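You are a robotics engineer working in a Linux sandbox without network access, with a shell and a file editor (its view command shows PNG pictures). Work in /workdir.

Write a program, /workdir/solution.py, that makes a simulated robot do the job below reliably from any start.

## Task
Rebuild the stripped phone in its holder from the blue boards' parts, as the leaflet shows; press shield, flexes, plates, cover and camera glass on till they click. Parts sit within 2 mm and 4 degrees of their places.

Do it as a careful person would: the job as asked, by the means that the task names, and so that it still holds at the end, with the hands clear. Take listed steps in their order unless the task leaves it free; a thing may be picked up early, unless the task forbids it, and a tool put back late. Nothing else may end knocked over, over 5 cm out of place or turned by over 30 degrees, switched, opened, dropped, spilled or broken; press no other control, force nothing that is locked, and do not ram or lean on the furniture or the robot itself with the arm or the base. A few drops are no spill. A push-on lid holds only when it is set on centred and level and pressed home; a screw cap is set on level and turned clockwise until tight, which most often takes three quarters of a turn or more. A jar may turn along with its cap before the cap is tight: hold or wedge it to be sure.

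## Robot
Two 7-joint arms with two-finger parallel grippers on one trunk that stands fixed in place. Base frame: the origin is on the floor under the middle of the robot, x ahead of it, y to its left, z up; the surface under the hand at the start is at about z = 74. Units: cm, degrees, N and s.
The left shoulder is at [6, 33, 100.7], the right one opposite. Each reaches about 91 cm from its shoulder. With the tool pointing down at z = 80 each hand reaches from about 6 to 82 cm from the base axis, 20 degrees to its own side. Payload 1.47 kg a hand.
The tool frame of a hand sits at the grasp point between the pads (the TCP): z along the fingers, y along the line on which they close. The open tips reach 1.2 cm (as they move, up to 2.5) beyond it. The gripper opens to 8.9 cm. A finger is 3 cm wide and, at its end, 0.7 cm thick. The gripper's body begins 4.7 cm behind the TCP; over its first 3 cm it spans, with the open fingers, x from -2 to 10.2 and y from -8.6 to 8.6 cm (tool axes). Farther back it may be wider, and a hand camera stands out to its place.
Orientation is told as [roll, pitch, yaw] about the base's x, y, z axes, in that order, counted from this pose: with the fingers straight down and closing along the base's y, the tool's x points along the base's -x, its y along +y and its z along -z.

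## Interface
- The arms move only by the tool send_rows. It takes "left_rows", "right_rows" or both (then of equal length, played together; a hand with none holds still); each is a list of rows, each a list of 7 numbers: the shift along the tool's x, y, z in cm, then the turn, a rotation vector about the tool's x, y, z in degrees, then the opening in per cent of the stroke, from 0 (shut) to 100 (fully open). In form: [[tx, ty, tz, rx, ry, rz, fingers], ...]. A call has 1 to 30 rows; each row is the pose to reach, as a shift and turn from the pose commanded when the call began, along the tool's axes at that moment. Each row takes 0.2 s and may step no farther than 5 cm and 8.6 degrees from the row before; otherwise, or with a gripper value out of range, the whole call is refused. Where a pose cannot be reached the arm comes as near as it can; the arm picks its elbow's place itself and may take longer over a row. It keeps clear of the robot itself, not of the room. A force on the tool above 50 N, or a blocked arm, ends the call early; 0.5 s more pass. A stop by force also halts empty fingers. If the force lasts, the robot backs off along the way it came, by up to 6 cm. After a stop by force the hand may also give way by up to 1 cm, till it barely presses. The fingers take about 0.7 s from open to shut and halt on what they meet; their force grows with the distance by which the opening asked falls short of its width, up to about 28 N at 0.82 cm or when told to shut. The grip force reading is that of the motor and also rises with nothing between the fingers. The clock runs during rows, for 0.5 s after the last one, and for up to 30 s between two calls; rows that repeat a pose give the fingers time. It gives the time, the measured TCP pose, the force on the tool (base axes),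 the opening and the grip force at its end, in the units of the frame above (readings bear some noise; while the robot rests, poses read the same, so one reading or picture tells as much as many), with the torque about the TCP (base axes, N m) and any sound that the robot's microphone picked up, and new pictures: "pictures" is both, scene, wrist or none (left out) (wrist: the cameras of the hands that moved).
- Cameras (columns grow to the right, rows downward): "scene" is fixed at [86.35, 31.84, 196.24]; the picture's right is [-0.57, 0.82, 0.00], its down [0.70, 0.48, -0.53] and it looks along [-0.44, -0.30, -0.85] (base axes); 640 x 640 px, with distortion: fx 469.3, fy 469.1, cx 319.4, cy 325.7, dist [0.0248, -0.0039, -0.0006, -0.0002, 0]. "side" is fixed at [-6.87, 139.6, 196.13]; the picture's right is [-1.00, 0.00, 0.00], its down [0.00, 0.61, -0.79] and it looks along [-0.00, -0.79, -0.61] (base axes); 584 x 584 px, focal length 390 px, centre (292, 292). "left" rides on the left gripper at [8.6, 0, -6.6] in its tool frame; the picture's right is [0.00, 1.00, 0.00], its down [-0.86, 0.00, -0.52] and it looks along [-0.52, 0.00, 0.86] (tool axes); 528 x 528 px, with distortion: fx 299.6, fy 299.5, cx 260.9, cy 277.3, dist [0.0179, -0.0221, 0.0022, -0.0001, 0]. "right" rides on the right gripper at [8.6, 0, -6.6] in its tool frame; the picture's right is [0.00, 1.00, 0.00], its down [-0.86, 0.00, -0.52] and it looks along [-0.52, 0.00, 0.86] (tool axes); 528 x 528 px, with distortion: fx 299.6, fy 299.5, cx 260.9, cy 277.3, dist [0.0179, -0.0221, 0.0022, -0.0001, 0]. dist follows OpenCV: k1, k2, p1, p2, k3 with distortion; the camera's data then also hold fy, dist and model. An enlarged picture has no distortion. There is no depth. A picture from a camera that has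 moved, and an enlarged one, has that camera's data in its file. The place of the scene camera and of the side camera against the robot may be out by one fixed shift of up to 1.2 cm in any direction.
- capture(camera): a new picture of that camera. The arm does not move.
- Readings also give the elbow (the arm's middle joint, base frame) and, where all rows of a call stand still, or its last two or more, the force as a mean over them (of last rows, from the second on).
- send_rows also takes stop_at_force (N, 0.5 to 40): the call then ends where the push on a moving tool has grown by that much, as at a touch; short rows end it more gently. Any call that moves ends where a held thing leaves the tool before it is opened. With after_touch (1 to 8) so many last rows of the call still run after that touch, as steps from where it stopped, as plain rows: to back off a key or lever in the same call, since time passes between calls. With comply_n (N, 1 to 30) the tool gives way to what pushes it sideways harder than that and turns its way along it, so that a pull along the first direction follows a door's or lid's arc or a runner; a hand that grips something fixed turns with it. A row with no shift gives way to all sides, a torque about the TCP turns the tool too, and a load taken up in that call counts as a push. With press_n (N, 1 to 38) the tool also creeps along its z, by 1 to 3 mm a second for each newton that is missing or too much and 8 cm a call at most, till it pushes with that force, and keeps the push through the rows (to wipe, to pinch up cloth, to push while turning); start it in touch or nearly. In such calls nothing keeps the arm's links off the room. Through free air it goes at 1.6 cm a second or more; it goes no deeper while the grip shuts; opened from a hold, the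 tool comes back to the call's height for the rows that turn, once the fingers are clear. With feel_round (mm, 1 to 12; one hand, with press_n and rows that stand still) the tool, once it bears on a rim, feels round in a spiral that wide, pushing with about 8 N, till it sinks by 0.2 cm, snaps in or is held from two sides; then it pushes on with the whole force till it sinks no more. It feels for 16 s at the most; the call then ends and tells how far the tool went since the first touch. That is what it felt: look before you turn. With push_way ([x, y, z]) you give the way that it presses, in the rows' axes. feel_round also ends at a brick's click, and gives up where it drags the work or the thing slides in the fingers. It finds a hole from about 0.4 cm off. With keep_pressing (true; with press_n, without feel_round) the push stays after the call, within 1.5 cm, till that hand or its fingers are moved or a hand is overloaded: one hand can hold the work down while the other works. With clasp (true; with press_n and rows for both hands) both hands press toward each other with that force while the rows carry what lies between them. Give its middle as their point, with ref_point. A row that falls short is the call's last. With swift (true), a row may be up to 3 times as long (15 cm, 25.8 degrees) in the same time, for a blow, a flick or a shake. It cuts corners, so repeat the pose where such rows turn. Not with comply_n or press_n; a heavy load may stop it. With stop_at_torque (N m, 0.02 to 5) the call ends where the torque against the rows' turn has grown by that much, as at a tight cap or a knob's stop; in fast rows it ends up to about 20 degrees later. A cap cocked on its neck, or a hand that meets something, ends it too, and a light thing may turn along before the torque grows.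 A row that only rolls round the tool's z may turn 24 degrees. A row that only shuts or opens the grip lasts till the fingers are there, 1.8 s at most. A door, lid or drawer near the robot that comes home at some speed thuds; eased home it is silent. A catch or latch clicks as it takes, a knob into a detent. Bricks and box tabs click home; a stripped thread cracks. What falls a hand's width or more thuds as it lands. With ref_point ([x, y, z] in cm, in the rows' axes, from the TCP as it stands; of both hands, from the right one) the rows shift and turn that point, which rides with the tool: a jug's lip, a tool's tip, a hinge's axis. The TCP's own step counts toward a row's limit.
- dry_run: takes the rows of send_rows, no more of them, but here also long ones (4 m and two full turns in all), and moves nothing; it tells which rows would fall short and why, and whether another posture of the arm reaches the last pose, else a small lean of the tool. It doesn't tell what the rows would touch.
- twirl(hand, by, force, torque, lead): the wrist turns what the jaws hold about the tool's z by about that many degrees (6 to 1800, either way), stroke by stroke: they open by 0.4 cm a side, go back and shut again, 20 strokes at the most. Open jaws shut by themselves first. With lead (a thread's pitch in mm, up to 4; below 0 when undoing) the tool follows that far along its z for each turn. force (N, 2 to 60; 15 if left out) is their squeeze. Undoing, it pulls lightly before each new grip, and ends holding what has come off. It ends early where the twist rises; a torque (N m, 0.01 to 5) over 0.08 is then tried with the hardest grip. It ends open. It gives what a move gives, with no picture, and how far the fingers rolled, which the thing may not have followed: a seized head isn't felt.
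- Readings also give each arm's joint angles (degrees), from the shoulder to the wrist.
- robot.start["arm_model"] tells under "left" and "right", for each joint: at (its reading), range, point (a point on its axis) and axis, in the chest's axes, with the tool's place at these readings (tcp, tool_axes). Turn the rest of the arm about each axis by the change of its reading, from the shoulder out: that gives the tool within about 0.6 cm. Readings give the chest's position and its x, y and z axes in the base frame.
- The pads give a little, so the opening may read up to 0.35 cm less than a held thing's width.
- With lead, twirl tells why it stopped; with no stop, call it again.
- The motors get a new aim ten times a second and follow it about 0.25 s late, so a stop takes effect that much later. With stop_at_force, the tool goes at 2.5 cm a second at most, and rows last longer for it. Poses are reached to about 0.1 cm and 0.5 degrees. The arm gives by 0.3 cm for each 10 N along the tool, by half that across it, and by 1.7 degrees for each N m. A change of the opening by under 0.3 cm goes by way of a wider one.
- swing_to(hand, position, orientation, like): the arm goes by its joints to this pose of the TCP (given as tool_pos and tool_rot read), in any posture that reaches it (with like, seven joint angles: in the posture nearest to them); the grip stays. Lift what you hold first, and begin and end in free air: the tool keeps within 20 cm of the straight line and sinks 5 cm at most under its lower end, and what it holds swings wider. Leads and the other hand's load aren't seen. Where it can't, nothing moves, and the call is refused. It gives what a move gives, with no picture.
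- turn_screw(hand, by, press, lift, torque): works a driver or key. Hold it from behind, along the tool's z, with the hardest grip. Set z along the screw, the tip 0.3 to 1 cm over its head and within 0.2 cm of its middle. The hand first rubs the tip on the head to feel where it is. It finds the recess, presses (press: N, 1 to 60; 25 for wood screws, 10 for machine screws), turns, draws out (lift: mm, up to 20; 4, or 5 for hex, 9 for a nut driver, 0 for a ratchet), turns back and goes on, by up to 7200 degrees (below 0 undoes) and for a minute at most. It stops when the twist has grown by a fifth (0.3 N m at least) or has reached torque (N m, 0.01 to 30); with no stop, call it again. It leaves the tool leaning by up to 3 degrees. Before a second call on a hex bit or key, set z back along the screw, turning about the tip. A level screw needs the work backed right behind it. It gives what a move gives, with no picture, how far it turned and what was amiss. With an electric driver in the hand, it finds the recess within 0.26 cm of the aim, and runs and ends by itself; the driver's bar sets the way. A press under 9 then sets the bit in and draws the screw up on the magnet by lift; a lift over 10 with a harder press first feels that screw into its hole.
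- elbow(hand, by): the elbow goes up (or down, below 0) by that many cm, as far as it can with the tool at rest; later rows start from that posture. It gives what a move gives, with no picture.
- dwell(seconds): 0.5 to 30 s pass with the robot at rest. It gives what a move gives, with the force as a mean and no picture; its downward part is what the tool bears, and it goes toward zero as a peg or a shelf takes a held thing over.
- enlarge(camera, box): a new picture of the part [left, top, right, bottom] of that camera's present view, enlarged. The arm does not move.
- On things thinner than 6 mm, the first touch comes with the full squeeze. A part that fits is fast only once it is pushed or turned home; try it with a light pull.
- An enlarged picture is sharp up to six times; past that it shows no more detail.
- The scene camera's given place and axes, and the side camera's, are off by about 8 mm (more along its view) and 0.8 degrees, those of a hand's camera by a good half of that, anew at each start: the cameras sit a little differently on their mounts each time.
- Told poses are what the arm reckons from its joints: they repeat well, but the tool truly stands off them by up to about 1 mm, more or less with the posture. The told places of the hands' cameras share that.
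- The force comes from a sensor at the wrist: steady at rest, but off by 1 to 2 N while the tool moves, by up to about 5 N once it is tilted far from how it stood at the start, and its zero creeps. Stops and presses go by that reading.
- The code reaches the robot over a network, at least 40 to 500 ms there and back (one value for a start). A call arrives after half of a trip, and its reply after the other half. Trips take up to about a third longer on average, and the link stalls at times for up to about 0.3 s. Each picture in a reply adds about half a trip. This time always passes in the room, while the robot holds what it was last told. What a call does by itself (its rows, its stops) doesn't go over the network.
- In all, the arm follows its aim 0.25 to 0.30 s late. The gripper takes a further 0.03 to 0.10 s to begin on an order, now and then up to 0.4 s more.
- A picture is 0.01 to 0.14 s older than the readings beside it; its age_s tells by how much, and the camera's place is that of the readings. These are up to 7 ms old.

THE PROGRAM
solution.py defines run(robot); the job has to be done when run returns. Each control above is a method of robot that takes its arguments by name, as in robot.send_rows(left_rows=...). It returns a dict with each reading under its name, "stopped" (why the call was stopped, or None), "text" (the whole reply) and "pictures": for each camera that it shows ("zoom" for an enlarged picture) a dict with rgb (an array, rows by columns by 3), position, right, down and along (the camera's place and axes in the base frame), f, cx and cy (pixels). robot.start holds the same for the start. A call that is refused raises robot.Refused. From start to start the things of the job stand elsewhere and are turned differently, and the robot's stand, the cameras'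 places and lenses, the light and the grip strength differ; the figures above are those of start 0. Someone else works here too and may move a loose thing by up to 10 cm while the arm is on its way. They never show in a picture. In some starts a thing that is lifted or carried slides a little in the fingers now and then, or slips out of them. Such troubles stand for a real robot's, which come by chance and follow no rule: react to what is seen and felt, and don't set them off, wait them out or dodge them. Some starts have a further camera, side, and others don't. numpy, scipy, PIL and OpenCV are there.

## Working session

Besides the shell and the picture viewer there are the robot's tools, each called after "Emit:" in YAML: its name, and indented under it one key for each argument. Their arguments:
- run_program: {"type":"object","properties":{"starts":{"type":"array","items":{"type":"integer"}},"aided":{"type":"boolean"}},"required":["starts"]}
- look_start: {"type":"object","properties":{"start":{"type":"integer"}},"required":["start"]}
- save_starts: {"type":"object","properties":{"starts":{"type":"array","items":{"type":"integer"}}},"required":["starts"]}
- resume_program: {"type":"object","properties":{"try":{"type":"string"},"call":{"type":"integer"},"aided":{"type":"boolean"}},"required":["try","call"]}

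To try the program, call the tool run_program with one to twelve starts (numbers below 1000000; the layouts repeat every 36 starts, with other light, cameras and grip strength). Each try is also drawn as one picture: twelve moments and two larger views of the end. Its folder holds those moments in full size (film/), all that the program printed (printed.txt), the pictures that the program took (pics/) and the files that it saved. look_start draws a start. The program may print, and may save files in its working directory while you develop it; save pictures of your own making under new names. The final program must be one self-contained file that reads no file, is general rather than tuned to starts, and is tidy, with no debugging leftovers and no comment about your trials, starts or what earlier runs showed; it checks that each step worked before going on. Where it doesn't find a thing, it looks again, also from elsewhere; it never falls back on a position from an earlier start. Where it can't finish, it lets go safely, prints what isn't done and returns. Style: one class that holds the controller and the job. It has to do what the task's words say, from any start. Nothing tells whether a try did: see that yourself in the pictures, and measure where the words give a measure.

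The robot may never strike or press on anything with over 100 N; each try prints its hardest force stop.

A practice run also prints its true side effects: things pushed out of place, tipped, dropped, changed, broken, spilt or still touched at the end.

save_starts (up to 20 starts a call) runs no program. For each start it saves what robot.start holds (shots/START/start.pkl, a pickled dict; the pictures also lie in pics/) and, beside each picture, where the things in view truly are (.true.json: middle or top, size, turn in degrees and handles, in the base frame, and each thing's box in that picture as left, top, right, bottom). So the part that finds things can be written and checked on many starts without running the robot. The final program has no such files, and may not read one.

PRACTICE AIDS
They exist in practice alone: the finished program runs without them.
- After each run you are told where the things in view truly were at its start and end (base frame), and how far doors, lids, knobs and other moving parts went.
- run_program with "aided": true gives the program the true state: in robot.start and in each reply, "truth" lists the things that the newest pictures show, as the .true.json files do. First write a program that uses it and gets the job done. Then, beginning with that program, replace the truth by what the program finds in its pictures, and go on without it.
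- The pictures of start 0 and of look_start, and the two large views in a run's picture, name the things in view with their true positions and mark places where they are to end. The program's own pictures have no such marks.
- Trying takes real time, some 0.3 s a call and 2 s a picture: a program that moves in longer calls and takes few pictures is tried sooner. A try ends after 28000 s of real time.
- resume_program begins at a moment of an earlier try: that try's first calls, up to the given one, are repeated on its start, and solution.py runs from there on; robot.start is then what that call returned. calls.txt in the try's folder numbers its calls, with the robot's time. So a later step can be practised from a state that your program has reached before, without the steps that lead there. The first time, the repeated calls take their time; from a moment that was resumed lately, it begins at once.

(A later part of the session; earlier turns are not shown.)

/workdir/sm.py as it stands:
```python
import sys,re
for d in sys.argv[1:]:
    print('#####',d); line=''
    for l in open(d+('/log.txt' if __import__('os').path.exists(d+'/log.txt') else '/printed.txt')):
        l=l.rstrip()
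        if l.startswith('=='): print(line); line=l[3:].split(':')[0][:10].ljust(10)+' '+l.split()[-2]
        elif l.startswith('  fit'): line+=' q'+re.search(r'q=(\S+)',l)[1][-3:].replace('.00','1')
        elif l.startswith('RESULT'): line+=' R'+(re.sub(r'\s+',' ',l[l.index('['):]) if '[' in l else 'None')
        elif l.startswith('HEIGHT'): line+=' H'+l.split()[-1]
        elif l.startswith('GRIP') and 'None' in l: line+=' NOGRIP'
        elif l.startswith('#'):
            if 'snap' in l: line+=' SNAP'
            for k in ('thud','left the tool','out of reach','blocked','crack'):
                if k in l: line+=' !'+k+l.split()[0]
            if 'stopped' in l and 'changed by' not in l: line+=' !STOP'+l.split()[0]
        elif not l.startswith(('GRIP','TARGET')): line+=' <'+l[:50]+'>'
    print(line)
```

Emit:
run_program:
  starts: [21,22,23,24,25,26,27,28,29,30,31,34]

```text
start 21: the program ran to its end; ended at 490 s after 416 calls; force stops 0; side effects: none; picture: runs/023_start21/film.png
truly, at the start (base frame, cm): green main board middle [66.0, 21.3, 75.5], turned -97.0 degrees; blue dock board middle [59.9, -16.0, 75.5], turned -105.0 degrees; ear speaker middle [58.7, 23.3, 75.5], turned -97.0 degrees; main camera middle [57.8, 15.0, 75.7], turned -97.0 degrees; speaker box middle [58.5, -21.2, 75.6], turned -105.0 degrees; coin motor middle [57.3, -25.5, 75.5], turned -105.0 degrees; headphone jack middle [56.2, -29.3, 75.6], turned -105.0 degrees; slim battery middle [65.3, -19.0, 75.5], turned -105.0 degrees; charging coil middle [61.9, -28.6, 75.4], turned -105.0 degrees; chip shield middle [66.1, 15.3, 75.3], turned -97.0 degrees; long flex middle [70.5, -21.6, 75.2], turned -105.0 degrees; battery flex middle [66.6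, -30.5, 75.2], turned -105.0 degrees; board cover plate middle [72.9, 19.7, 75.4], turned -97.0 degrees; dock cover plate middle [73.2, 13.8, 75.4], turned -97.0 degrees; purple back cover middle [77.3, -27.7, 75.8], turned -105.0 degrees; camera glass middle [80.1, 16.7, 75.5], turned -97.0 degrees
truly, at the end (base frame, cm): green main board middle [68.7, 2.3, 75.8], turned -90.0 degrees; ear speaker middle [69.3, 4.4, 75.9], turned -90.0 degrees; front camera middle [67.5, 4.4, 75.9], turned -90.0 degrees; main camera middle [71.5, 4.2, 76.0], turned -90.0 degrees; wide camera middle [71.5, 2.7, 76.0], turned -90.0 degrees; slim battery middle [69.2, -2.4, 75.9], turned -90.0 degrees; chip shield middle [68.7, 2.8, 76.0], turned -91.0 degrees; board cover plate middle [68.8, 2.9, 76.4], turned -89.0 degrees; dock cover plate middle [69.5, -6.8, 76.4], turned -90.0 degrees; purple back cover middle [69.5, -1.5, 76.1], turned -90.0 degrees; camera glass middle [71.4, 3.4, 76.7], turned -92.0 degrees; fingerprint reader middle [59.2, 32.3, 75.5], turned -90.0 degrees; earpiece middle [59.2, 37.3, 75.5], turned -90.0 degrees; stop sleeve middle [63.5, 30.1, 75.3], turned -90.0 degrees; stop sleeve middle [63.5, 34.9, 75.3], turned -90.0 degrees; selfie camera middle [59.2, 42.3, 75.5], turned -90.0 degrees
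The phone is rebuilt.

start 22: the program ran to its end; ended at 629 s after 413 calls; force stops 0; side effects: none; picture: runs/023_start22/film.png
truly, at the start (base frame, cm): green main board middle [62.7, 30.3, 75.5], turned -91.0 degrees; blue dock board middle [56.4, -6.3, 75.5], turned -99.0 degrees; ear speaker middle [55.2, 31.7, 75.5], turned -91.0 degrees; front camera middle [55.2, 27.5, 75.6], turned -91.0 degrees; main camera middle [55.1, 23.3, 75.7], turned -91.0 degrees; wide camera middle [59.0, 23.2, 75.7], turned -91.0 degrees; speaker box middle [55.6, -11.7, 75.6], turned -99.0 degrees; coin motor middle [54.9, -16.0, 75.5], turned -99.0 degrees; headphone jack middle [54.3, -20.0, 75.6], turned -99.0 degrees; slim battery middle [62.1, -8.6, 75.5], turned -99.0 degrees; charging coil middle [59.9, -18.6, 75.4], turned -99.0 degrees; chip shield middle [63.4, 24.3, 75.3], turned -91.0 degrees; long flex middle [67.6, -10.6, 75.2], turned -99.0 degrees; battery flex middle [64.7, -19.9, 75.2], turned -99.0 degrees; board cover plate middle [69.7, 29.4, 75.4], turned -91.0 degrees; dock cover plate middle [70.6, 23.6, 75.4], turned -91.0 degrees
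truly, at the end (base frame, cm): green main board middle [68.7, 12.4, 75.8], turned -91.0 degrees; blue dock board middle [69.5, 3.3, 75.9], turned -90.0 degrees; ear speaker middle [69.3, 14.5, 75.9], turned -89.0 degrees; main camera middle [71.4, 14.3, 76.0], turned -90.0 degrees; wide camera middle [71.5, 12.8, 76.0], turned -92.0 degrees; speaker box middle [67.5, 3.3, 75.9], turned -90.0 degrees; slim battery middle [69.1, 7.7, 75.9], turned -90.0 degrees; chip shield middle [68.7, 12.9, 76.0], turned -91.0 degrees; long flex middle [69.8, 7.7, 76.0], turned -89.0 degrees; board cover plate middle [68.7, 13.0, 76.4], turned -89.0 degrees; dock cover plate middle [69.5, 3.2, 76.4], turned -90.0 degrees; purple back cover middle [69.5, 8.5, 76.1], turned -90.0 degrees; camera glass middle [71.4, 13.5, 76.7], turned -88.0 degrees; fingerprint reader middle [59.2, 42.3, 75.5], turned -90.0 degrees; stop sleeve middle [63.5, 40.1, 75.3], turned -90.0 degrees; small blue parts board middle [66.7, 27.3, 74.6], turned -91.0 degrees
The phone is rebuilt.

start 23: the program ran to its end; ended at 893 s after 585 calls; force stops 0; side effects: none; picture: runs/023_start23/film.png
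truly, at the start (base frame, cm): green main board middle [69.3, 26.9, 75.5], turned -89.0 degrees; blue dock board middle [57.5, -8.9, 75.5], turned -103.0 degrees; ear speaker middle [61.8, 28.0, 75.5], turned -89.0 degrees; front camera middle [61.9, 23.8, 75.6], turned -89.0 degrees; main camera middle [61.9, 19.6, 75.7], turned -89.0 degrees; wide camera middle [65.8, 19.6, 75.7], turned -89.0 degrees; speaker box middle [56.2, -14.1, 75.6], turned -103.0 degrees; coin motor middle [55.2, -18.4, 75.5], turned -103.0 degrees; headphone jack middle [54.3, -22.3, 75.6], turned -103.0 degrees; slim battery middle [63.0, -11.6, 75.5], turned -103.0 degrees; charging coil middle [60.0, -21.4, 75.4], turned -103.0 degrees; chip shield middle [70.2, 20.9, 75.3], turned -89.0 degrees; long flex middle [68.3, -14.1, 75.2], turned -103.0 degrees; battery flex middle [64.7, -23.1, 75.2], turned -103.0 degrees; board cover plate middle [76.3, 26.2, 75.4], turned -89.0 degrees; dock cover plate middle [77.4, 20.4, 75.4], turned -89.0 degrees
truly, at the end (base frame, cm): green main board middle [73.7, 7.3, 75.8], turned -90.0 degrees; blue dock board middle [74.6, -1.8, 75.9], turned -90.0 degrees; ear speaker middle [74.3, 9.5, 75.9], turned -90.0 degrees; front camera middle [72.4, 9.4, 75.9], turned -90.0 degrees; main camera middle [76.5, 9.2, 76.0], turned -90.0 degrees; wide camera middle [76.5, 7.7, 76.0], turned -90.0 degrees; speaker box middle [72.6, -1.8, 75.9], turned -90.0 degrees; slim battery middle [74.2, 2.7, 75.9], turned -90.0 degrees; charging coil middle [73.2, 1.7, 76.2], turned -90.0 degrees; chip shield middle [73.7, 7.8, 76.0], turned -90.0 degrees; long flex middle [74.8, 2.7, 76.0], turned -90.0 degrees; board cover plate middle [73.8, 7.9, 76.4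], turned -89.0 degrees; dock cover plate middle [74.5, -1.8, 76.4], turned -90.0 degrees; purple back cover middle [74.5, 3.5, 76.1], turned -90.0 degrees; camera glass middle [76.4, 8.5, 76.7], turned -90.0 degrees; fingerprint reader middle [64.2, 37.3, 75.5], turned -90.0 degrees
The phone is rebuilt.

start 24: the program ran to its end; ended at 621 s after 435 calls; force stops 0; side effects: none; picture: runs/023_start24/film.png
truly, at the start (base frame, cm): green main board middle [67.3, 21.6, 75.5], turned -87.0 degrees; blue dock board middle [61.5, -14.1, 75.5], turned -104.0 degrees; ear speaker middle [59.7, 22.4, 75.5], turned -87.0 degrees; front camera middle [59.9, 18.2, 75.6], turned -87.0 degrees; main camera middle [60.1, 14.0, 75.7], turned -87.0 degrees; wide camera middle [64.0, 14.2, 75.7], turned -87.0 degrees; speaker box middle [60.2, -19.3, 75.6], turned -104.0 degrees; coin motor middle [59.1, -23.6, 75.5], turned -104.0 degrees; headphone jack middle [58.1, -27.5, 75.6], turned -104.0 degrees; slim battery middle [66.9, -16.9, 75.5], turned -104.0 degrees; charging coil middle [63.8, -26.6, 75.4], turned -104.0 degrees; chip shield middle [68.4, 15.6, 75.3], turned -87.0 degrees; long flex middle [72.2, -19.4, 75.2], turned -104.0 degrees; battery flex middle [68.5, -28.4, 75.2], turned -104.0 degrees; board cover plate middle [74.3, 21.1, 75.4], turned -87.0 degrees; dock cover plate middle [75.6, 15.4, 75.4], turned -87.0 degrees
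truly, at the end (base frame, cm): green main board middle [73.7, 2.3, 75.8], turned -90.0 degrees; blue dock board middle [74.5, -6.7, 75.9], turned -90.0 degrees; ear speaker middle [74.2, 4.5, 75.9], turned -90.0 degrees; front camera middle [72.4, 4.4, 75.9], turned -90.0 degrees; main camera middle [76.4, 4.2, 76.0], turned -90.0 degrees; wide camera middle [76.4, 2.7, 76.0], turned -90.0 degrees; slim battery middle [74.1, -2.3, 75.9], turned -90.0 degrees; charging coil middle [73.0, -3.0, 76.2], turned -95.0 degrees; chip shield middle [73.7, 2.8, 76.0], turned -95.0 degrees; board cover plate middle [73.7, 2.9, 76.4], turned -89.0 degrees; dock cover plate middle [74.5, -6.8, 76.4], turned -91.0 degrees; purple back cover middle [74.5, -1.5, 76.1], turned -90.0 degrees; camera glass middle [76.4, 3.5, 76.7], turned -90.0 degrees; fingerprint reader middle [64.2, 32.3, 75.5], turned -90.0 degrees; earpiece middle [64.2, 37.3, 75.5], turned -90.0 degrees; stop sleeve middle [68.5, 30.1, 75.3], turned -90.0 degrees
The phone is rebuilt.

start 25: the program ran to its end; ended at 572 s after 457 calls; force stops 0; side effects: none; picture: runs/023_start25/film.png
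truly, at the start (base frame, cm): green main board middle [57.8, 29.2, 75.5], turned -82.0 degrees; blue dock board middle [55.2, -17.9, 75.5], turned -66.0 degrees; ear speaker middle [50.2, 29.4, 75.5], turned -82.0 degrees; front camera middle [50.8, 25.2, 75.6], turned -82.0 degrees; main camera middle [51.4, 21.1, 75.7], turned -82.0 degrees; wide camera middle [55.2, 21.6, 75.7], turned -82.0 degrees; speaker box middle [57.4, -22.8, 75.6], turned -66.0 degrees; coin motor middle [59.2, -26.8, 75.5], turned -66.0 degrees; headphone jack middle [60.9, -30.5, 75.6], turned -66.0 degrees; slim battery middle [61.3, -16.7, 75.5], turned -66.0 degrees; charging coil middle [64.8, -26.3, 75.4], turned -66.0 degrees; chip shield middle [59.4, 23.4, 75.3], turned -82.0 degrees; long flex middle [66.9, -15.4, 75.2], turned -66.0 degrees; battery flex middle [69.6, -24.8, 75.2], turned -66.0 degrees; board cover plate middle [64.9, 29.4, 75.4], turned -82.0 degrees; dock cover plate middle [66.6, 23.7, 75.4], turned -82.0 degrees
truly, at the end (base frame, cm): green main board middle [68.8, 12.4, 75.8], turned -90.0 degrees; front camera middle [67.5, 14.5, 75.9], turned -88.0 degrees; main camera middle [71.5, 14.3, 76.0], turned -90.0 degrees; wide camera middle [71.5, 12.7, 76.0], turned -90.0 degrees; slim battery middle [69.2, 7.7, 75.9], turned -90.0 degrees; chip shield middle [68.8, 12.9, 76.0], turned -93.0 degrees; long flex middle [69.8, 7.7, 76.0], turned -90.0 degrees; board cover plate middle [68.8, 13.0, 76.4], turned -88.0 degrees; dock cover plate middle [69.5, 3.2, 76.4], turned -90.0 degrees; purple back cover middle [69.5, 8.5, 76.1], turned -90.0 degrees; camera glass middle [71.4, 13.5, 76.7], turned -89.0 degrees; small blue parts board middle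 [62.2, 26.8, 74.6], turned -82.0 degrees; fingerprint reader middle [59.2, 42.3, 75.5], turned -90.0 degrees; stop sleeve middle [63.5, 40.1, 75.3], turned -90.0 degrees; earpiece middle [59.2, 47.3, 75.5], turned -90.0 degrees; thumb nut middle [68.2, 39.5, 75.2], turned -90.0 degrees
The phone is rebuilt.

start 26: the program ran to its end; ended at 581 s after 408 calls; force stops 0; side effects: none; picture: runs/023_start26/film.png
truly, at the start (base frame, cm): green main board middle [62.3, 30.5, 75.5], turned -84.0 degrees; blue dock board middle [60.6, -6.8, 75.5], turned -89.0 degrees; ear speaker middle [54.8, 30.9, 75.5], turned -84.0 degrees; front camera middle [55.2, 26.8, 75.6], turned -84.0 degrees; main camera middle [55.6, 22.6, 75.7], turned -84.0 degrees; wide camera middle [59.5, 23.0, 75.7], turned -84.0 degrees; speaker box middle [60.7, -12.2, 75.6], turned -89.0 degrees; coin motor middle [60.9, -16.6, 75.5], turned -89.0 degrees; headphone jack middle [60.9, -20.6, 75.6], turned -89.0 degrees; slim battery middle [66.7, -8.0, 75.5], turned -89.0 degrees; charging coil middle [66.2, -18.3, 75.4], turned -89.0 degrees; chip shield middle [63.8, 24.6, 75.3], turned -84.0 degrees; long flex middle [72.4, -9.1, 75.2], turned -89.0 degrees; battery flex middle [71.2, -18.7, 75.2], turned -89.0 degrees; board cover plate middle [69.4, 30.4, 75.4], turned -84.0 degrees; dock cover plate middle [71.0, 24.8, 75.4], turned -84.0 degrees
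truly, at the end (base frame, cm): green main board middle [68.7, 12.4, 75.8], turned -90.0 degrees; blue dock board middle [69.5, 3.3, 75.9], turned -90.0 degrees; ear speaker middle [69.3, 14.5, 75.9], turned -89.0 degrees; main camera middle [71.5, 14.3, 76.0], turned -90.0 degrees; wide camera middle [71.4, 12.8, 76.0], turned -89.0 degrees; speaker box middle [67.5, 3.3, 75.9], turned -90.0 degrees; slim battery middle [69.1, 7.7, 75.9], turned -90.0 degrees; charging coil middle [68.2, 6.8, 76.2], turned -90.0 degrees; chip shield middle [68.7, 12.9, 76.0], turned -90.0 degrees; long flex middle [69.8, 7.7, 76.0], turned -90.0 degrees; board cover plate middle [68.7, 13.0, 76.4], turned -89.0 degrees; dock cover plate middle [69.5, 3.2, 76.4], turned -90.0 degrees; purple back cover middle [69.5, 8.5, 76.1], turned -90.0 degrees; camera glass middle [71.4, 13.5, 76.7], turned -89.0 degrees; fingerprint reader middle [59.2, 42.3, 75.5], turned -90.0 degrees; stop sleeve middle [63.5, 40.1, 75.3], turned -90.0 degrees
The phone is rebuilt.

start 27: the program ran to its end; ended at 961 s after 793 calls; force stops 0; side effects: none; picture: runs/023_start27/film.png
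truly, at the start (base frame, cm): green main board middle [61.9, 18.4, 75.5], turned -80.0 degrees; blue dock board middle [55.4, -22.2, 75.5], turned -86.0 degrees; ear speaker middle [54.3, 18.3, 75.5], turned -80.0 degrees; front camera middle [55.1, 14.1, 75.6], turned -80.0 degrees; main camera middle [55.8, 10.0, 75.7], turned -80.0 degrees; wide camera middle [59.7, 10.7, 75.7], turned -80.0 degrees; speaker box middle [55.8, -27.6, 75.6], turned -86.0 degrees; coin motor middle [56.1, -32.0, 75.5], turned -86.0 degrees; headphone jack middle [56.4, -36.0, 75.6], turned -86.0 degrees; slim battery middle [61.5, -23.2, 75.5], turned -86.0 degrees; charging coil middle [61.5, -33.4, 75.4], turned -86.0 degrees; chip shield middle [63.8, 12.6, 75.3], turned -80.0 degrees; long flex middle [67.2, -24.0, 75.2], turned -86.0 degrees; battery flex middle [66.5, -33.6, 75.2], turned -86.0 degrees; board cover plate middle [69.0, 18.9, 75.4], turned -80.0 degrees; dock cover plate middle [71.0, 13.3, 75.4], turned -80.0 degrees
truly, at the end (base frame, cm): green main board middle [68.7, 2.4, 75.8], turned -90.0 degrees; ear speaker middle [69.3, 4.5, 75.9], turned -90.0 degrees; front camera middle [67.5, 4.4, 75.9], turned -90.0 degrees; main camera middle [71.5, 4.2, 76.0], turned -90.0 degrees; wide camera middle [71.5, 2.7, 76.0], turned -90.0 degrees; slim battery middle [69.2, -2.3, 75.9], turned -90.0 degrees; charging coil middle [68.3, -3.2, 76.2], turned -89.0 degrees; chip shield middle [68.7, 2.9, 76.0], turned -90.0 degrees; long flex middle [69.8, -2.3, 76.0], turned -90.0 degrees; board cover plate middle [68.8, 3.0, 76.4], turned -90.0 degrees; dock cover plate middle [69.5, -6.8, 76.4], turned -90.0 degrees; purple back cover middle [69.5, -1.5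, 76.1], turned -90.0 degrees; camera glass middle [71.5, 3.5, 76.7], turned -89.0 degrees; fingerprint reader middle [59.2, 32.3, 75.5], turned -90.0 degrees; earpiece middle [59.2, 37.3, 75.5], turned -90.0 degrees; stop sleeve middle [63.5, 30.1, 75.3], turned -90.0 degrees
The phone is rebuilt.

start 28: the program ran to its end; ended at 498 s after 423 calls; force stops 0; side effects: none; picture: runs/023_start28/film.png
truly, at the start (base frame, cm): green main board middle [71.9, 23.6, 75.5], turned -88.0 degrees; blue dock board middle [56.4, -9.7, 75.5], turned -101.0 degrees; ear speaker middle [64.4, 24.5, 75.5], turned -88.0 degrees; front camera middle [64.5, 20.3, 75.6], turned -88.0 degrees; main camera middle [64.7, 16.1, 75.7], turned -88.0 degrees; wide camera middle [68.6, 16.3, 75.7], turned -88.0 degrees; speaker box middle [55.3, -15.0, 75.6], turned -101.0 degrees; coin motor middle [54.5, -19.3, 75.5], turned -101.0 degrees; headphone jack middle [53.7, -23.3, 75.6], turned -101.0 degrees; slim battery middle [62.0, -12.3, 75.5], turned -101.0 degrees; charging coil middle [59.3, -22.1, 75.4], turned -101.0 degrees; chip shield middle [73.0, 17.6, 75.3], turned -88.0 degrees; long flex middle [67.4, -14.6, 75.2], turned -101.0 degrees; battery flex middle [64.1, -23.7, 75.2], turned -101.0 degrees; board cover plate middle [78.9, 23.1, 75.4], turned -88.0 degrees; dock cover plate middle [80.2, 17.3, 75.4], turned -88.0 degrees
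truly, at the end (base frame, cm): green main board middle [73.7, 7.4, 75.8], turned -91.0 degrees; blue dock board middle [74.5, -1.7, 75.9], turned -91.0 degrees; ear speaker middle [74.4, 9.5, 75.9], turned -90.0 degrees; front camera middle [72.5, 9.5, 75.9], turned -90.0 degrees; main camera middle [76.5, 9.2, 76.0], turned -90.0 degrees; wide camera middle [76.5, 7.7, 76.0], turned -90.0 degrees; speaker box middle [72.5, -1.7, 75.9], turned -90.0 degrees; slim battery middle [74.2, 2.7, 75.9], turned -90.0 degrees; chip shield middle [73.7, 7.9, 76.0], turned -92.0 degrees; long flex middle [74.8, 2.7, 76.0], turned -90.0 degrees; board cover plate middle [73.8, 8.0, 76.4], turned -88.0 degrees; dock cover plate middle [74.5, -1.8, 76.4], turned -91.0 degrees; purple back cover middle [74.5, 3.5, 76.1], turned -90.0 degrees; camera glass middle [76.5, 8.5, 76.7], turned -88.0 degrees; fingerprint reader middle [64.2, 37.3, 75.5], turned -90.0 degrees; earpiece middle [64.2, 42.3, 75.5], turned -90.0 degrees
The phone is rebuilt.

start 29: the program ran to its end; ended at 669 s after 461 calls; force stops 0; side effects: none; picture: runs/023_start29/film.png
truly, at the start (base frame, cm): green main board middle [64.9, 24.9, 75.5], turned -83.0 degrees; blue dock board middle [64.5, -10.1, 75.5], turned -104.0 degrees; main camera middle [58.4, 16.9, 75.7], turned -83.0 degrees; speaker box middle [63.2, -15.3, 75.6], turned -104.0 degrees; coin motor middle [62.2, -19.6, 75.5], turned -104.0 degrees; headphone jack middle [61.2, -23.5, 75.6], turned -104.0 degrees; slim battery middle [70.0, -12.9, 75.5], turned -104.0 degrees; charging coil middle [66.9, -22.6, 75.4], turned -104.0 degrees; chip shield middle [66.5, 19.0, 75.3], turned -83.0 degrees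; long flex middle [75.2, -15.4, 75.2], turned -104.0 degrees; battery flex middle [71.6, -24.4, 75.2], turned -104.0 degrees; board cover plate middle [72.0, 24.9, 75.4], turned -83.0 degrees; dock cover plate middle [73.7, 19.3, 75.4], turned -83.0 degrees; purple back cover middle [82.2, -21.3, 75.8], turned -104.0 degrees; camera glass middle [79.7, 23.7, 75.5], turned -83.0 degrees; selfie camera middle [64.2, 47.3, 75.5], turned -90.0 degrees
truly, at the end (base frame, cm): green main board middle [73.7, 7.3, 75.8], turned -90.0 degrees; blue dock board middle [74.5, -1.8, 75.9], turned -90.0 degrees; ear speaker middle [74.2, 9.4, 75.9], turned -90.0 degrees; front camera middle [72.4, 9.4, 75.9], turned -90.0 degrees; main camera middle [76.4, 9.2, 76.0], turned -90.0 degrees; wide camera middle [76.4, 7.7, 76.0], turned -90.0 degrees; slim battery middle [74.1, 2.6, 75.9], turned -90.0 degrees; chip shield middle [73.7, 7.8, 76.0], turned -89.0 degrees; long flex middle [74.8, 2.6, 76.0], turned -90.0 degrees; board cover plate middle [73.7, 7.9, 76.4], turned -89.0 degrees; dock cover plate middle [74.5, -1.9, 76.4], turned -91.0 degrees; purple back cover middle [74.5, 3.4, 76.1], turned -90.0 degrees; camera glass middle [76.4, 8.4, 76.7], turned -88.0 degrees; fingerprint reader middle [64.2, 37.3, 75.5], turned -90.0 degrees; earpiece middle [64.2, 42.3, 75.5], turned -90.0 degrees; stop sleeve middle [68.5, 35.1, 75.3], turned -90.0 degrees
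The phone is rebuilt.

start 30: the program ran to its end; ended at 616 s after 430 calls; force stops 0; side effects: none; picture: runs/023_start30/film.png
truly, at the start (base frame, cm): green main board middle [67.4, 29.2, 75.5], turned -84.0 degrees; blue dock board middle [60.4, -5.1, 75.5], turned -112.0 degrees; ear speaker middle [59.8, 29.6, 75.5], turned -84.0 degrees; front camera middle [60.3, 25.4, 75.6], turned -84.0 degrees; main camera middle [60.7, 21.3, 75.7], turned -84.0 degrees; wide camera middle [64.6, 21.6, 75.7], turned -84.0 degrees; speaker box middle [58.4, -10.1, 75.6], turned -112.0 degrees; coin motor middle [56.8, -14.2, 75.5], turned -112.0 degrees; headphone jack middle [55.4, -17.9, 75.6], turned -112.0 degrees; slim battery middle [65.5, -8.6, 75.5], turned -112.0 degrees; charging coil middle [61.1, -17.8, 75.4], turned -112.0 degrees; chip shield middle [68.8, 23.3, 75.3], turned -84.0 degrees; long flex middle [70.4, -11.8, 75.2], turned -112.0 degrees; battery flex middle [65.5, -20.2, 75.2], turned -112.0 degrees; board cover plate middle [74.5, 29.1, 75.4], turned -84.0 degrees; dock cover plate middle [76.0, 23.4, 75.4], turned -84.0 degrees
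truly, at the end (base frame, cm): green main board middle [73.7, 12.4, 75.8], turned -90.0 degrees; blue dock board middle [74.5, 3.3, 75.9], turned -90.0 degrees; ear speaker middle [74.3, 14.5, 75.9], turned -90.0 degrees; front camera middle [72.5, 14.5, 75.9], turned -90.0 degrees; main camera middle [76.4, 14.3, 76.0], turned -90.0 degrees; wide camera middle [76.5, 12.8, 76.0], turned -90.0 degrees; speaker box middle [72.5, 3.3, 75.9], turned -89.0 degrees; slim battery middle [74.2, 7.7, 75.9], turned -90.0 degrees; chip shield middle [73.7, 12.9, 76.0], turned -89.0 degrees; long flex middle [74.8, 7.7, 76.0], turned -89.0 degrees; board cover plate middle [73.7, 13.0, 76.4], turned -89.0 degrees; dock cover plate middle [74.5, 3.2, 76.4], turned -88.0 degrees; purple back cover middle [74.5, 8.5, 76.1], turned -90.0 degrees; camera glass middle [76.4, 13.5, 76.7], turned -90.0 degrees; fingerprint reader middle [64.2, 42.3, 75.5], turned -90.0 degrees; stop sleeve middle [68.5, 40.1, 75.3], turned -90.0 degrees
The phone is rebuilt.

start 31: the program ran to its end; ended at 477 s after 407 calls; force stops 0; side effects: none; picture: runs/023_start31/film.png
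truly, at the start (base frame, cm): green main board middle [65.3, 31.3, 75.5], turned -88.0 degrees; blue dock board middle [52.7, -9.7, 75.5], turned -98.0 degrees; ear speaker middle [57.7, 32.2, 75.5], turned -88.0 degrees; front camera middle [57.9, 28.0, 75.6], turned -88.0 degrees; main camera middle [58.1, 23.8, 75.7], turned -88.0 degrees; wide camera middle [62.0, 23.9, 75.7], turned -88.0 degrees; speaker box middle [52.0, -15.0, 75.6], turned -98.0 degrees; coin motor middle [51.4, -19.4, 75.5], turned -98.0 degrees; headphone jack middle [50.8, -23.4, 75.6], turned -98.0 degrees; slim battery middle [58.4, -11.9, 75.5], turned -98.0 degrees; charging coil middle [56.4, -21.9, 75.4], turned -98.0 degrees; chip shield middle [66.3, 25.3, 75.3], turned -88.0 degrees; long flex middle [63.9, -13.9, 75.2], turned -98.0 degrees; battery flex middle [61.2, -23.2, 75.2], turned -98.0 degrees; board cover plate middle [72.3, 30.7, 75.4], turned -88.0 degrees; dock cover plate middle [73.5, 25.0, 75.4], turned -88.0 degrees
truly, at the end (base frame, cm): green main board middle [68.7, 12.3, 75.8], turned -90.0 degrees; blue dock board middle [69.6, 3.2, 75.9], turned -90.0 degrees; ear speaker middle [69.3, 14.4, 75.9], turned -90.0 degrees; front camera middle [67.5, 14.4, 75.9], turned -90.0 degrees; main camera middle [71.5, 14.2, 76.0], turned -90.0 degrees; wide camera middle [71.5, 12.7, 76.0], turned -90.0 degrees; slim battery middle [69.2, 7.7, 75.9], turned -90.0 degrees; chip shield middle [68.7, 12.8, 76.0], turned -91.0 degrees; long flex middle [69.8, 7.7, 76.0], turned -89.0 degrees; board cover plate middle [68.8, 12.9, 76.4], turned -90.0 degrees; dock cover plate middle [69.5, 3.2, 76.4], turned -91.0 degrees; purple back cover middle [69.5, 8.5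, 76.1], turned -90.0 degrees; camera glass middle [71.5, 13.5, 76.7], turned -91.0 degrees; fingerprint reader middle [59.2, 42.3, 75.5], turned -90.0 degrees; stop sleeve middle [63.5, 40.1, 75.3], turned -90.0 degrees; large blue parts board middle [63.2, -17.8, 75.0], turned -98.0 degrees
The phone is rebuilt.

start 34: the program ran to its end; ended at 498 s after 423 calls; force stops 0; side effects: none; picture: runs/023_start34/film.png
truly, at the start (base frame, cm): green main board middle [63.3, 20.2, 75.5], turned -83.0 degrees; blue dock board middle [55.6, -19.7, 75.5], turned -88.0 degrees; ear speaker middle [55.7, 20.5, 75.5], turned -83.0 degrees; front camera middle [56.2, 16.3, 75.6], turned -83.0 degrees; main camera middle [56.7, 12.2, 75.7], turned -83.0 degrees; wide camera middle [60.5, 12.6, 75.7], turned -83.0 degrees; speaker box middle [55.8, -25.1, 75.6], turned -88.0 degrees; coin motor middle [56.0, -29.5, 75.5], turned -88.0 degrees; headphone jack middle [56.2, -33.5, 75.6], turned -88.0 degrees; slim battery middle [61.7, -20.8, 75.5], turned -88.0 degrees; charging coil middle [61.4, -31.1, 75.4], turned -88.0 degrees; chip shield middle [64.8, 14.3, 75.3], turned -83.0 degrees; long flex middle [67.4, -21.8, 75.2], turned -88.0 degrees; battery flex middle [66.4, -31.4, 75.2], turned -88.0 degrees; board cover plate middle [70.3, 20.2, 75.4], turned -83.0 degrees; dock cover plate middle [72.0, 14.6, 75.4], turned -83.0 degrees
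truly, at the end (base frame, cm): green main board middle [68.7, 2.3, 75.8], turned -90.0 degrees; ear speaker middle [69.3, 4.4, 75.9], turned -90.0 degrees; front camera middle [67.5, 4.4, 75.9], turned -90.0 degrees; main camera middle [71.5, 4.2, 76.0], turned -90.0 degrees; wide camera middle [71.5, 2.7, 76.0], turned -90.0 degrees; slim battery middle [69.2, -2.3, 75.9], turned -90.0 degrees; chip shield middle [68.7, 2.8, 76.0], turned -91.0 degrees; board cover plate middle [68.7, 2.9, 76.4], turned -88.0 degrees; dock cover plate middle [69.5, -6.8, 76.4], turned -90.0 degrees; purple back cover middle [69.5, -1.5, 76.1], turned -90.0 degrees; camera glass middle [71.4, 3.5, 76.7], turned -88.0 degrees; fingerprint reader middle [59.2, 32.3, 75.5], turned -90.0 degrees; earpiece middle [59.2, 37.3, 75.5], turned -90.0 degrees; stop sleeve middle [63.5, 30.1, 75.3], turned -90.0 degrees; stop sleeve middle [63.5, 34.9, 75.3], turned -90.0 degrees; selfie camera middle [59.2, 42.3, 75.5], turned -90.0 degrees
The phone is rebuilt.
```

```bash
cd /workdir
python3 sm.py runs/023_* | grep -E "#####|SLIDE|!|NOGRIP|None|SEEK" | sed -E 's/ q[0-9.]+//g; s/<SLIDE[^>]*>/S/g; s/<SEEK[^>]*>/SEEK/g' | cut -c1-330
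```

```text
##### runs/023_start21
camera gla 384 R[-0.015 -0.071 -2.402] S SNAP H0.134 R[-0.011 -0.034 -3.003] H0.125 <The phone is rebuilt.>
##### runs/023_start22
##### runs/023_start23
ear speake 95 R[ 0.016 0.026 -0.26 ] H0.132 S H0.132 R[-0.021 -0.021 -0.195] H0.126
main camer 145 R[ 0.014 -0.099 0.735] S H0.173 R[ 0.016 -0.1 0.596] S H0.201 R[-0.006 -0.088 0.477] H0.21 S H0.21 R[-0.015 -0.077 0.371] H0.217 S H0.189 R[-0.023 -0.076 0.281] H0.208 S H0.207 R[-0.007 -0.086 0.24 ] H0.17 S H0.17 R[-0.019 -0.022 -2.725] H0.198 S H0.198 R[ 0.014 -0.085 -1.63 ] S H0.198 R[-0.012 -0.047 -1.378] H0.1
headphone  343 R[-0.01 -0.074 0.321] S H0.051 R[ 0.009 0.039 -1.114] H0.056
##### runs/023_start24
chip shiel 236 !left the tool#247 !STOP#247 SEEK R[ 0.014 -0.021 -5.246] SNAP H0.021
##### runs/023_start25
dock board 59 !out of reach#69 !out of reach#72 !out of reach#73 RNone !out of reach#76 !out of reach#77 SEEK R[ 0.006 0.001 -0.173] H0.009
coin motor 187 !blocked#190 !STOP#190 R[-0.006 0.001 0. ] H-0.003
charging c 290 !blocked#293 !STOP#293 R[-0.004 -0.046 -0.104] H-0.006
board plat 383 R[-0.002 -0.098 1.535] S SNAP H0.07 R[ 0.014 -0.064 1.352] H0.062
##### runs/023_start26
##### runs/023_start27
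dock board 53 R[-0.102 0.018 0.096] S H0.039 R[ 0.037 -0.005 -0.333] H0.017
coin motor 160 R[-0.086 -0.035 0. ] S H0.074 R[0.039 0.001 0. ] H0.195 S H0.185 R[-0.039 -0.032 0. ] H0.193 S H0.183 R[0.041 0.014 0. ] H0.172 S H0.162 R[-0.036 -0.031 0. ] H0.126
speaker bo 244 R[0.001 0.001 0.408] H0.203 S H0.173 R[-0.059 -0.064 0.259] H0.204 S H0.184 R[-0.092 0.046 0.303] S H0.098 R[ 0.053 -0.005 0.368] H0.172 S H0.162 R[-0.19 0.001 0.135] S H0.106 R[0.06 0.016 0.321] H0.197 S H0.213 R[-0.148 -0.018 0.25 ] S H0.11 R[0.053 0.009 0.26 ] H0.184 S H0.168 R[-0.023 -0.001 0.327] H0.189 S H0.
charging c 591 !out of reach#601 !out of reach#604 !out of reach#605 RNone !out of reach#608 !out of reach#609 SEEK R[-0.051 -0.005 0.487] H0.094
battery fl 647 R[ 0.026 -0.056 0.068] H0.258 S SNAP H0.199 R[ 0.036 -0.055 0.012] H0.163
##### runs/023_start28
main camer 133 R[-0. 0.099 1.429] S H0.101 R[0.023 0.053 0.319] H0.054
board plat 349 R[-0.042 -0.074 1.765] S SNAP H0.023 R[-0.024 -0.059 1.642] H0.006
##### runs/023_start29
main board 34 !left the tool#47 !STOP#47 NOGRIP R[-0.01 -0.03 -0.07] H0.073
ear speake 114 R[ 0.028 -0.015 -0.046] H0.159 S H0.125 R[-0.026 0.035 0.019] H0.1
board plat 373 R[-0.06 0.057 -0.216] H0.224 S SNAP H0.064 R[ 0.054 -0.112 1.042] H0.097
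camera gla 429 R[ 0.081 -0.12 2.353] S SNAP H0.094 R[ 0.127 -0.121 2.243] H0.114 <The phone is rebuilt.>
##### runs/023_start30
battery    211 R[ 0.049 0.069 -0.278] S H-0.005 R[-0.009 -0.027 -0.024] H-0.03
board plat 350 R[-0.055 0.101 0.079] H0.224 S SNAP H0.043 R[ 0.025 -0.132 0.994] H0.064
##### runs/023_start31
##### runs/023_start34
main camer 133 R[-0.003 0.091 0.064] S H0.098 R[ 0.007 0.001 -0.01 ] H0.012
board plat 349 R[ 0.045 -0.077 2.122] S SNAP H0.012 R[ 0.056 -0.057 1.669] H0.023
```

```bash
cd /workdir; sh() { sed -E 's/stopped in row ([0-9]+) \((left|right) hand\): the force on the tool changed by as much as w[a-z]*/TOUCH\1/; s/ +/ /g' | cut -c1-${1:-250}; }; grep -A50 "== chip shield" runs/023_start24/log.txt | grep -v "  fit.*q=0.[0-7]" | sed -E 's/ E \[[^]]*\] J \[[^]]*\]//' | sh 200 | head -34; echo; grep -A18 "== main board" runs/023_start29/log.txt | sed -E 's/ E \[[^]]*\] J \[[^]]*\]//' | sh 200
```

```text
== chip shield: state 236 t=329.4
#237 t331.0 r tip [74.187 -2.49 83.967] yaw -90.2 tilt [ 0.1 -0.1] gap 0.0 17.5N F [0.6, 0.6, 1.1] 
#238 t333.3 r tip [ 51.994 -30.039 89.969] yaw -89.8 tilt [-13.9 -0.2] gap 0.0 18.2N F [0.8, 0.5, 0.3] 
#239 t335.9 l tip [68.596 15.427 76.894] yaw -87.5 tilt [-0.3 -0.1] gap 2.2 0.1N F [-0.2, -0.4, -0.2] 
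#240 t337.1 l tip [68.561 15.459 76.935] yaw -87.4 tilt [-0.2 -0.1] gap 2.2 0.1N F [-0.6, -0.9, -0.9] 
 fit f059_chip_shield q=1.00 d=[-0.137 -0.13 0. 0. 0. 0.107] at [68.302 15.602 75.307] -87.17
#242 t338.6 l tip [68.441 15.607 76.305] yaw -87.5 tilt [-0.2 -0.1] gap 2.2 0.0N F [0.1, -0.4, -0.8] 
#243 t340.2 l tip [68.516 15.545 75.286] yaw -87.4 tilt [-0.1 -0.1] gap 2.2 0.1N F [-0.2, -0.4, -0.5] 
#244 t341.6 l tip [68.432 15.585 75.254] yaw -86.9 tilt [-0.2 -0.1] gap 1.48 6.0N F [-0.2, -0.5, -0.4] 
#245 t343.1 l tip [68.432 15.604 77.024] yaw -87.0 tilt [-0.2 -0.1] gap 1.48 6.4N F [-0.1, -0.5, -0.6] 
GRIP chip shield [ 0.023 0.128 -0.053]
#246 t345.7 l tip [73.834 2.86 77.049] yaw -89.7 tilt [-0.1 -0.3] gap 1.19 0.1N F [0.0, -0.1, -0.6] 
#247 t346.7 l tip [73.834 2.86 77.059] yaw -89.7 tilt [-0.1 -0.3] gap 1.19 0.1N F [0.1, -0.1, -0.5] stopped (left hand): the held thing left the tool; the commanded pose is no stopped (left hand): the
#248 t349.0 l tip [65.642 -1.124 86.968] yaw -90.1 tilt [-5.1 -0.1] gap 0.0 22.7N F [-0.6, -1.1, -0.1] 
#249 t350.8 l tip [65.702 -1.114 86.958] yaw -90.0 tilt [-5.1 -0.1] gap 0.0 22.3N F [0.2, -0.4, -0.3] 
#251 t352.5 l tip [65.732 6.886 87.028] yaw -90.0 tilt [-5.1 -0.1] gap 0.0 22.4N F [-0.2, -0.2, -0.6] 
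#252 t353.6 l tip [65.722 6.866 87.028] yaw -90.0 tilt [-5.1 -0.1] gap 0.0 22.6N F [-0.1, -0.3, -0.5] 
 fit f068_chip_shield q=0.86 d=[ 0.099 -0.062 0.109 0. 0. -4.087] at [77.104 4.234 74.609] -177.64
 fit f073_chip_shield q=0.89 d=[-0.017 0.024 0.11 0. 0. -0.431] at [72.692 -6.693 75.41 ] 0.21
 fit f074_chip_shield q=0.82 d=[ 0.096 0.005 -0.178 0. 0. 1.223] at [76.905 4.29 75.122] 1.87
 fit f075_chip_shield q=1.00 d=[ 0.018 0.056 0.328 0. 0. -1.801] at [73.258 2.512 76.178] 76.26
 fit f077_chip_shield q=0.88 d=[-0.017 0.085 -0.123 0. 0. 1.209] at [76.594 2.7 75.727] -88.47
 fit f078_chip_shield q=0.86 d=[-0.002 0.074 0.103 0. 0. -0.548] at [72.684 4.285 75.953] -90.23
 fit f079_chip_shield q=0.83 d=[-0.056 -0.054 0.192 0. 0. -0.607] at [72.554 -6.571 76.042] 0.04
SEEK chip shield [73.709 2.883 75.307] [([73.26, 2.51, 76.18], -104), ([72.69, -6.69, 75.41], -180), ([76.59, 2.7, 75.73], -88)]
#254 t359.0 l tip [73.391 2.432 77.777] yaw -103.7 tilt [ 0. -0.] gap 2.2 0.0N F [-0.2, -0.6, -0.8] 
#255 t360.1 l tip [73.392 2.426 77.787] yaw -103.6 tilt [0. 0.1] gap 2.2 0.1N F [0.0, -0.6, -0.8] 
 fit f080_chip_shield q=1.00 d=[-0.06 -0.062 0. 0. 0. 0.217] at [73.212 2.586 76.178] -103.52
#257 t361.5 l tip [73.397 2.525 77.198] yaw -103.6 tilt [0.1 0.1] gap 2.2 0.0N F [-0.2, -0.4, -0.4] 
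#258 t363.2 l tip [73.387 2.473 76.178] yaw -103.7 tilt [0.1 0.1] gap 2.2 0.1N F [0.0, -0.4, 0.1] 
#259 t364.6 l tip [73.348 2.488 76.108] yaw -103.7 tilt [0.1 0.1] gap 1.4 5.3N F [-0.1, -0.3, 0.4] 
#260 t365.8 l tip [73.328 2.433 76.158] yaw -103.7 tilt [0.1 0.1] gap 2.12 0.0N F [-0.3, -1.4, 0.4] 
#261 t367.2 l tip [73.393 2.526 76.139] yaw -103.7 tilt [0.2 0.1] gap 2.16 0.1N F [-0.3, -0.4, 2.1] 
#262 t368.6 l tip [73.41 2.577 76.103] yaw -103.7 tilt [0.2 0.1] gap 1.19 1.3N F [0.2, 0.2, 2.0] 

== main board: state 34 t=58.5
#35 t60.7 l tip [65.504 24.927 76.992] yaw -83.2 tilt [ 0.2 -0.1] gap 3.46 0.1N F [0.0, 0.1, 0.0] 
#36 t61.8 l tip [65.514 24.957 76.942] yaw -83.2 tilt [ 0.2 -0.1] gap 3.46 0.1N F [0.0, 0.1, 0.3] 
 fit f009_main_board q=0.98 d=[-0.04 -0.154 0. 0. 0. -0.179] at [64.921 24.878 75.311] -83.27
#38 t63.4 l tip [65.339 24.968 76.241] yaw -83.1 tilt [ 0.1 -0.1] gap 3.46 0.1N F [0.1, 0.0, 0.2] 
#39 t65.1 l tip [65.345 24.962 75.3 ] yaw -83.2 tilt [ 0. -0.1] gap 3.46 0.1N F [0.1, 0.3, 0.2] 
#40 t66.5 l tip [65.388 24.966 75.277] yaw -83.2 tilt [ 0. -0.1] gap 2.66 6.2N F [0.2, 0.2, 0.2] 
#41 t67.8 l tip [65.361 24.963 75.304] yaw -83.2 tilt [ 0. -0.1] gap 3.35 0.1N F [0.3, 0.1, 0.3] 
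#42 t69.3 l tip [65.351 24.943 75.184] yaw -83.2 tilt [ 0. -0.1] gap 3.35 0.0N F [0.0, 0.0, 0.1] 
#43 t70.7 l tip [65.368 24.946 75.147] yaw -83.2 tilt [ 0. -0.1] gap 2.66 8.0N F [0.2, 0.2, 0.0] 
#44 t72.0 l tip [65.341 24.943 75.174] yaw -83.2 tilt [ 0. -0.1] gap 3.35 0.0N F [0.2, 0.1, 0.1] 
#45 t73.5 l tip [65.341 24.953 75.094] yaw -83.2 tilt [ 0. -0.1] gap 3.35 0.0N F [-0.2, 0.2, 0.0] 
#46 t74.9 l tip [65.368 24.966 75.067] yaw -83.2 tilt [ 0. -0.1] gap 2.66 7.8N F [0.0, 0.3, 0.0] 
#47 t77.4 l tip [65.359 24.878 77.092] yaw -83.1 tilt [ 0.1 -0.1] gap 2.41 0.1N F [0.1, 0.1, 0.0] stopped in row 4 (left hand): the held thing left the tool; the commanded p
GRIP main board None
#48 t78.4 l tip [65.384 24.984 76.927] yaw -83.1 tilt [ 0.1 -0.1] gap 3.38 0.1N F [-0.1, 0.2, 0.3] 
#49 t79.5 l tip [65.384 24.984 76.927] yaw -83.1 tilt [ 0.1 -0.1] gap 3.38 0.0N F [0.1, 0.2, 0.2] 
 fit f010_main_board q=0.98 d=[-0.156 0.106 0. 0. 0. 2.691] at [65.008 25.046 75.311] -80.57
#51 t81.1 l tip [65.42 25.193 76.247] yaw -80.6 tilt [ 0.1 -0.1] gap 3.38 0.1N F [0.0, 0.1, -0.1] 
```

```bash
cd /workdir; sh() { sed -E 's/stopped in row ([0-9]+) \((left|right) hand\): the force on the tool changed by as much as w[a-z]*/TOUCH\1/; s/ +/ /g' | cut -c1-${1:-250}; }; grep -A34 "== dock board" runs/023_start25/log.txt | grep "^#" | sh 420 | head -16; echo; grep -E "^#(188|189|190|191|291|292|293|294) " runs/023_start25/log.txt | sh 420
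```

```text
#60 t82.6 l tip [68.558 12.895 83.945] yaw -90.2 tilt [-0.1 0.1] gap 0.0 19.9N F [-0.1, 0.0, -0.1] E [ 24 32 124] J [ -2 28 21 110 -95 18 100] 
#61 t84.9 l tip [51.969 29.984 89.989] yaw -90.0 tilt [-13.8 0.1] gap 0.0 20.4N F [0.3, 0.3, 0.1] E [ 5 36 130] J [ 24 -14 -23 151 -27 13 25] 
#62 t87.3 r tip [ 55.182 -17.792 76.908] yaw -65.6 tilt [ 0.2 -0.1] gap 2.92 0.1N F [0.2, 0.1, 1.3] E [ 24 -38 124] J [ 155 -32 -137 150 12 -39 -32] 
#63 t88.2 r tip [ 55.172 -17.813 76.908] yaw -65.7 tilt [ 0.2 -0.1] gap 2.92 0.1N F [0.1, 0.1, 1.1] E [ 25 -38 123] J [ 153 -33 -135 149 13 -39 -34] 
#65 t89.3 r tip [ 55.218 -17.945 76.246] yaw -65.3 tilt [ 0.1 -0.1] gap 2.92 0.0N F [0.1, -0.3, 1.0] E [ 25 -38 123] J [ 154 -34 -136 149 12 -40 -34] 
#66 t90.8 r tip [ 55.186 -17.891 75.216] yaw -65.3 tilt [ 0.1 -0.1] gap 2.92 0.0N F [0.3, -0.3, 1.0] E [ 26 -39 122] J [ 154 -37 -137 148 12 -42 -35] 
#67 t92.0 r tip [ 55.201 -17.894 75.21 ] yaw -65.3 tilt [ 0.1 -0.1] gap 2.29 8.7N F [0.1, -0.1, 1.2] E [ 26 -39 122] J [ 154 -37 -137 148 12 -42 -35] 
#68 t93.5 r tip [ 55.201 -17.894 77.13 ] yaw -65.3 tilt [ 0.1 -0.1] gap 2.29 8.7N F [0.3, -0.1, 1.2] E [ 24 -38 123] J [ 152 -32 -134 150 13 -38 -34] 
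#69 t96.4 r tip [65.521 -2.475 76.96 ] yaw -83.1 tilt [ 0.1 -0.2] gap 2.29 8.3N F [0.2, 0.9, 0.7] E [ 36 -30 100] J [176 -91 -93 88 44 -78 -98] right hand out of reach, approached as far as the arm can: row 7 (row 7: joint 1 at its end (1 is at the shoulder); short by 1.3 cm and 1.0 degrees)
#72 t98.5 r tip [65.581 -2.585 76.86 ] yaw -83.1 tilt [ 0.1 -0.2] gap 2.29 8.3N F [0.0, 1.0, 0.6] E [ 36 -30 100] J [175 -91 -93 88 44 -78 -98] right hand out of reach, approached as far as the arm can: row 1 (row 1: joint 1 at its end (1 is at the shoulder); short by 0.4 cm and 0.0 degrees)
#73 t99.9 r tip [65.564 -2.575 76.857] yaw -83.1 tilt [ 0.1 -0.2] gap 2.63 0.1N F [-0.2, 1.0, 0.9] E [ 36 -30 100] J [175 -91 -93 88 44 -78 -98] right hand out of reach, approached as far as the arm can: row 1 (row 1: joint 1 at its end (1 is at the shoulder); short by 0.9 cm and 1.0 degrees)
#76 t102.1 r tip [65.552 -2.557 77.369] yaw -83.1 tilt [ 0.1 -0.2] gap 3.0 0.0N F [0.0, 0.7, 0.7] E [ 36 -30 100] J [175 -91 -93 88 45 -79 -98] right hand out of reach, approached as far as the arm can: row 2 (row 2: joint 1 at its end (1 is at the shoulder); short by 3.5 cm and 3.0 degrees)
#77 t103.5 r tip [65.622 -2.777 85.869] yaw -83.1 tilt [ 0.1 -0.2] gap 3.0 0.0N F [0.6, 1.1, 0.6] E [ 35 -30 106] J [ 175 -80 -91 86 56 -79 -101] right hand out of reach, approached as far as the arm can: row 4 (row 4: joint 1 at its end (1 is at the shoulder); short by 1.5 cm and 0.0 degrees)
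#78 t108.3 r tip [69.47 3.186 87.321] yaw -89.5 tilt [ 0.2 -0. ] gap 3.0 0.0N F [-0.1, 1.3, 0.7] E [ 22 -19 121] J [ 47 36 -18 94 -47 18 76] 
#79 t109.9 r tip [69.45 3.145 77.228] yaw -89.6 tilt [ 0. -0.] gap 3.0 0.0N F [0.0, 1.5, 0.6] E [ 24 -15 116] J [ 51 49 -26 92 -52 9 89] 
#80 t110.8 r tip [69.47 3.134 77.278] yaw -89.7 tilt [0. 0.] gap 3.0 0.0N F [0.1, 1.1, 0.5] E [ 24 -15 116] J [ 51 49 -26 92 -52 9 89] 

#188 t233.7 l tip [71.398 14.25 83.903] yaw -89.8 tilt [-0.3 0.1] gap 0.0 22.7N F [-0.1, 0.5, 0.0] E [ 26 33 123] J [ -6 32 24 105 -93 19 94] 
#189 t236.0 l tip [51.989 29.976 89.989] yaw -90.2 tilt [-14.2 -0.1] gap 0.0 23.2N F [-0.4, 0.2, 0.0] E [ 5 36 130] J [ 25 -14 -24 150 -26 13 24] 
#190 t238.5 r tip [ 59.449 -25.873 88.685] yaw -65.5 tilt [ 0. -0.4] gap 1.66 0.0N F [0.0, -0.1, 1.2] E [ 13 -42 128] J [ 103 -19 -100 146 -5 -10 -24] stopped in row 6 (right hand): the arm was blocked (forearm on something ou the right forearm leant on something, up to 28 N
#191 t240.0 r tip [ 59.416 -25.949 98.664] yaw -65.6 tilt [-0.1 -0.5] gap 1.66 0.1N F [0.2, 0.3, 1.0] E [ 7 -42 129] J [ 66 -21 -61 140 -10 8 -15] 
#291 t357.3 l tip [68.562 12.865 83.936] yaw -93.1 tilt [0. 0.2] gap 0.0 20.9N F [0.3, -0.2, 0.3] E [ 24 30 124] J [ 6 27 10 109 -95 12 100] 
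#292 t359.8 l tip [52.009 30.01 90.029] yaw -90.2 tilt [-13.8 0. ] gap 0.0 21.2N F [0.0, 0.2, 0.4] E [ 4 36 130] J [ 24 -14 -23 151 -27 12 24] 
#293 t362.9 r tip [ 65.031 -25.229 82.655] yaw -65.7 tilt [-0.1 0.1] gap 4.03 0.0N F [0.4, -0.2, 1.6] E [ 22 -42 124] J [ 138 -31 -130 134 9 -16 -40] stopped in row 7 (right hand): the arm was blocked (forearm on something ou the right forearm leant on something, up to 25 N
#294 t364.5 r tip [ 65.043 -25.223 92.675] yaw -65.8 tilt [-0.1 0. ] gap 4.03 0.1N F [-0.1, 0.2, 1.2] E [ 15 -40 128] J [ 118 -17 -109 132 11 -1 -34] 
```

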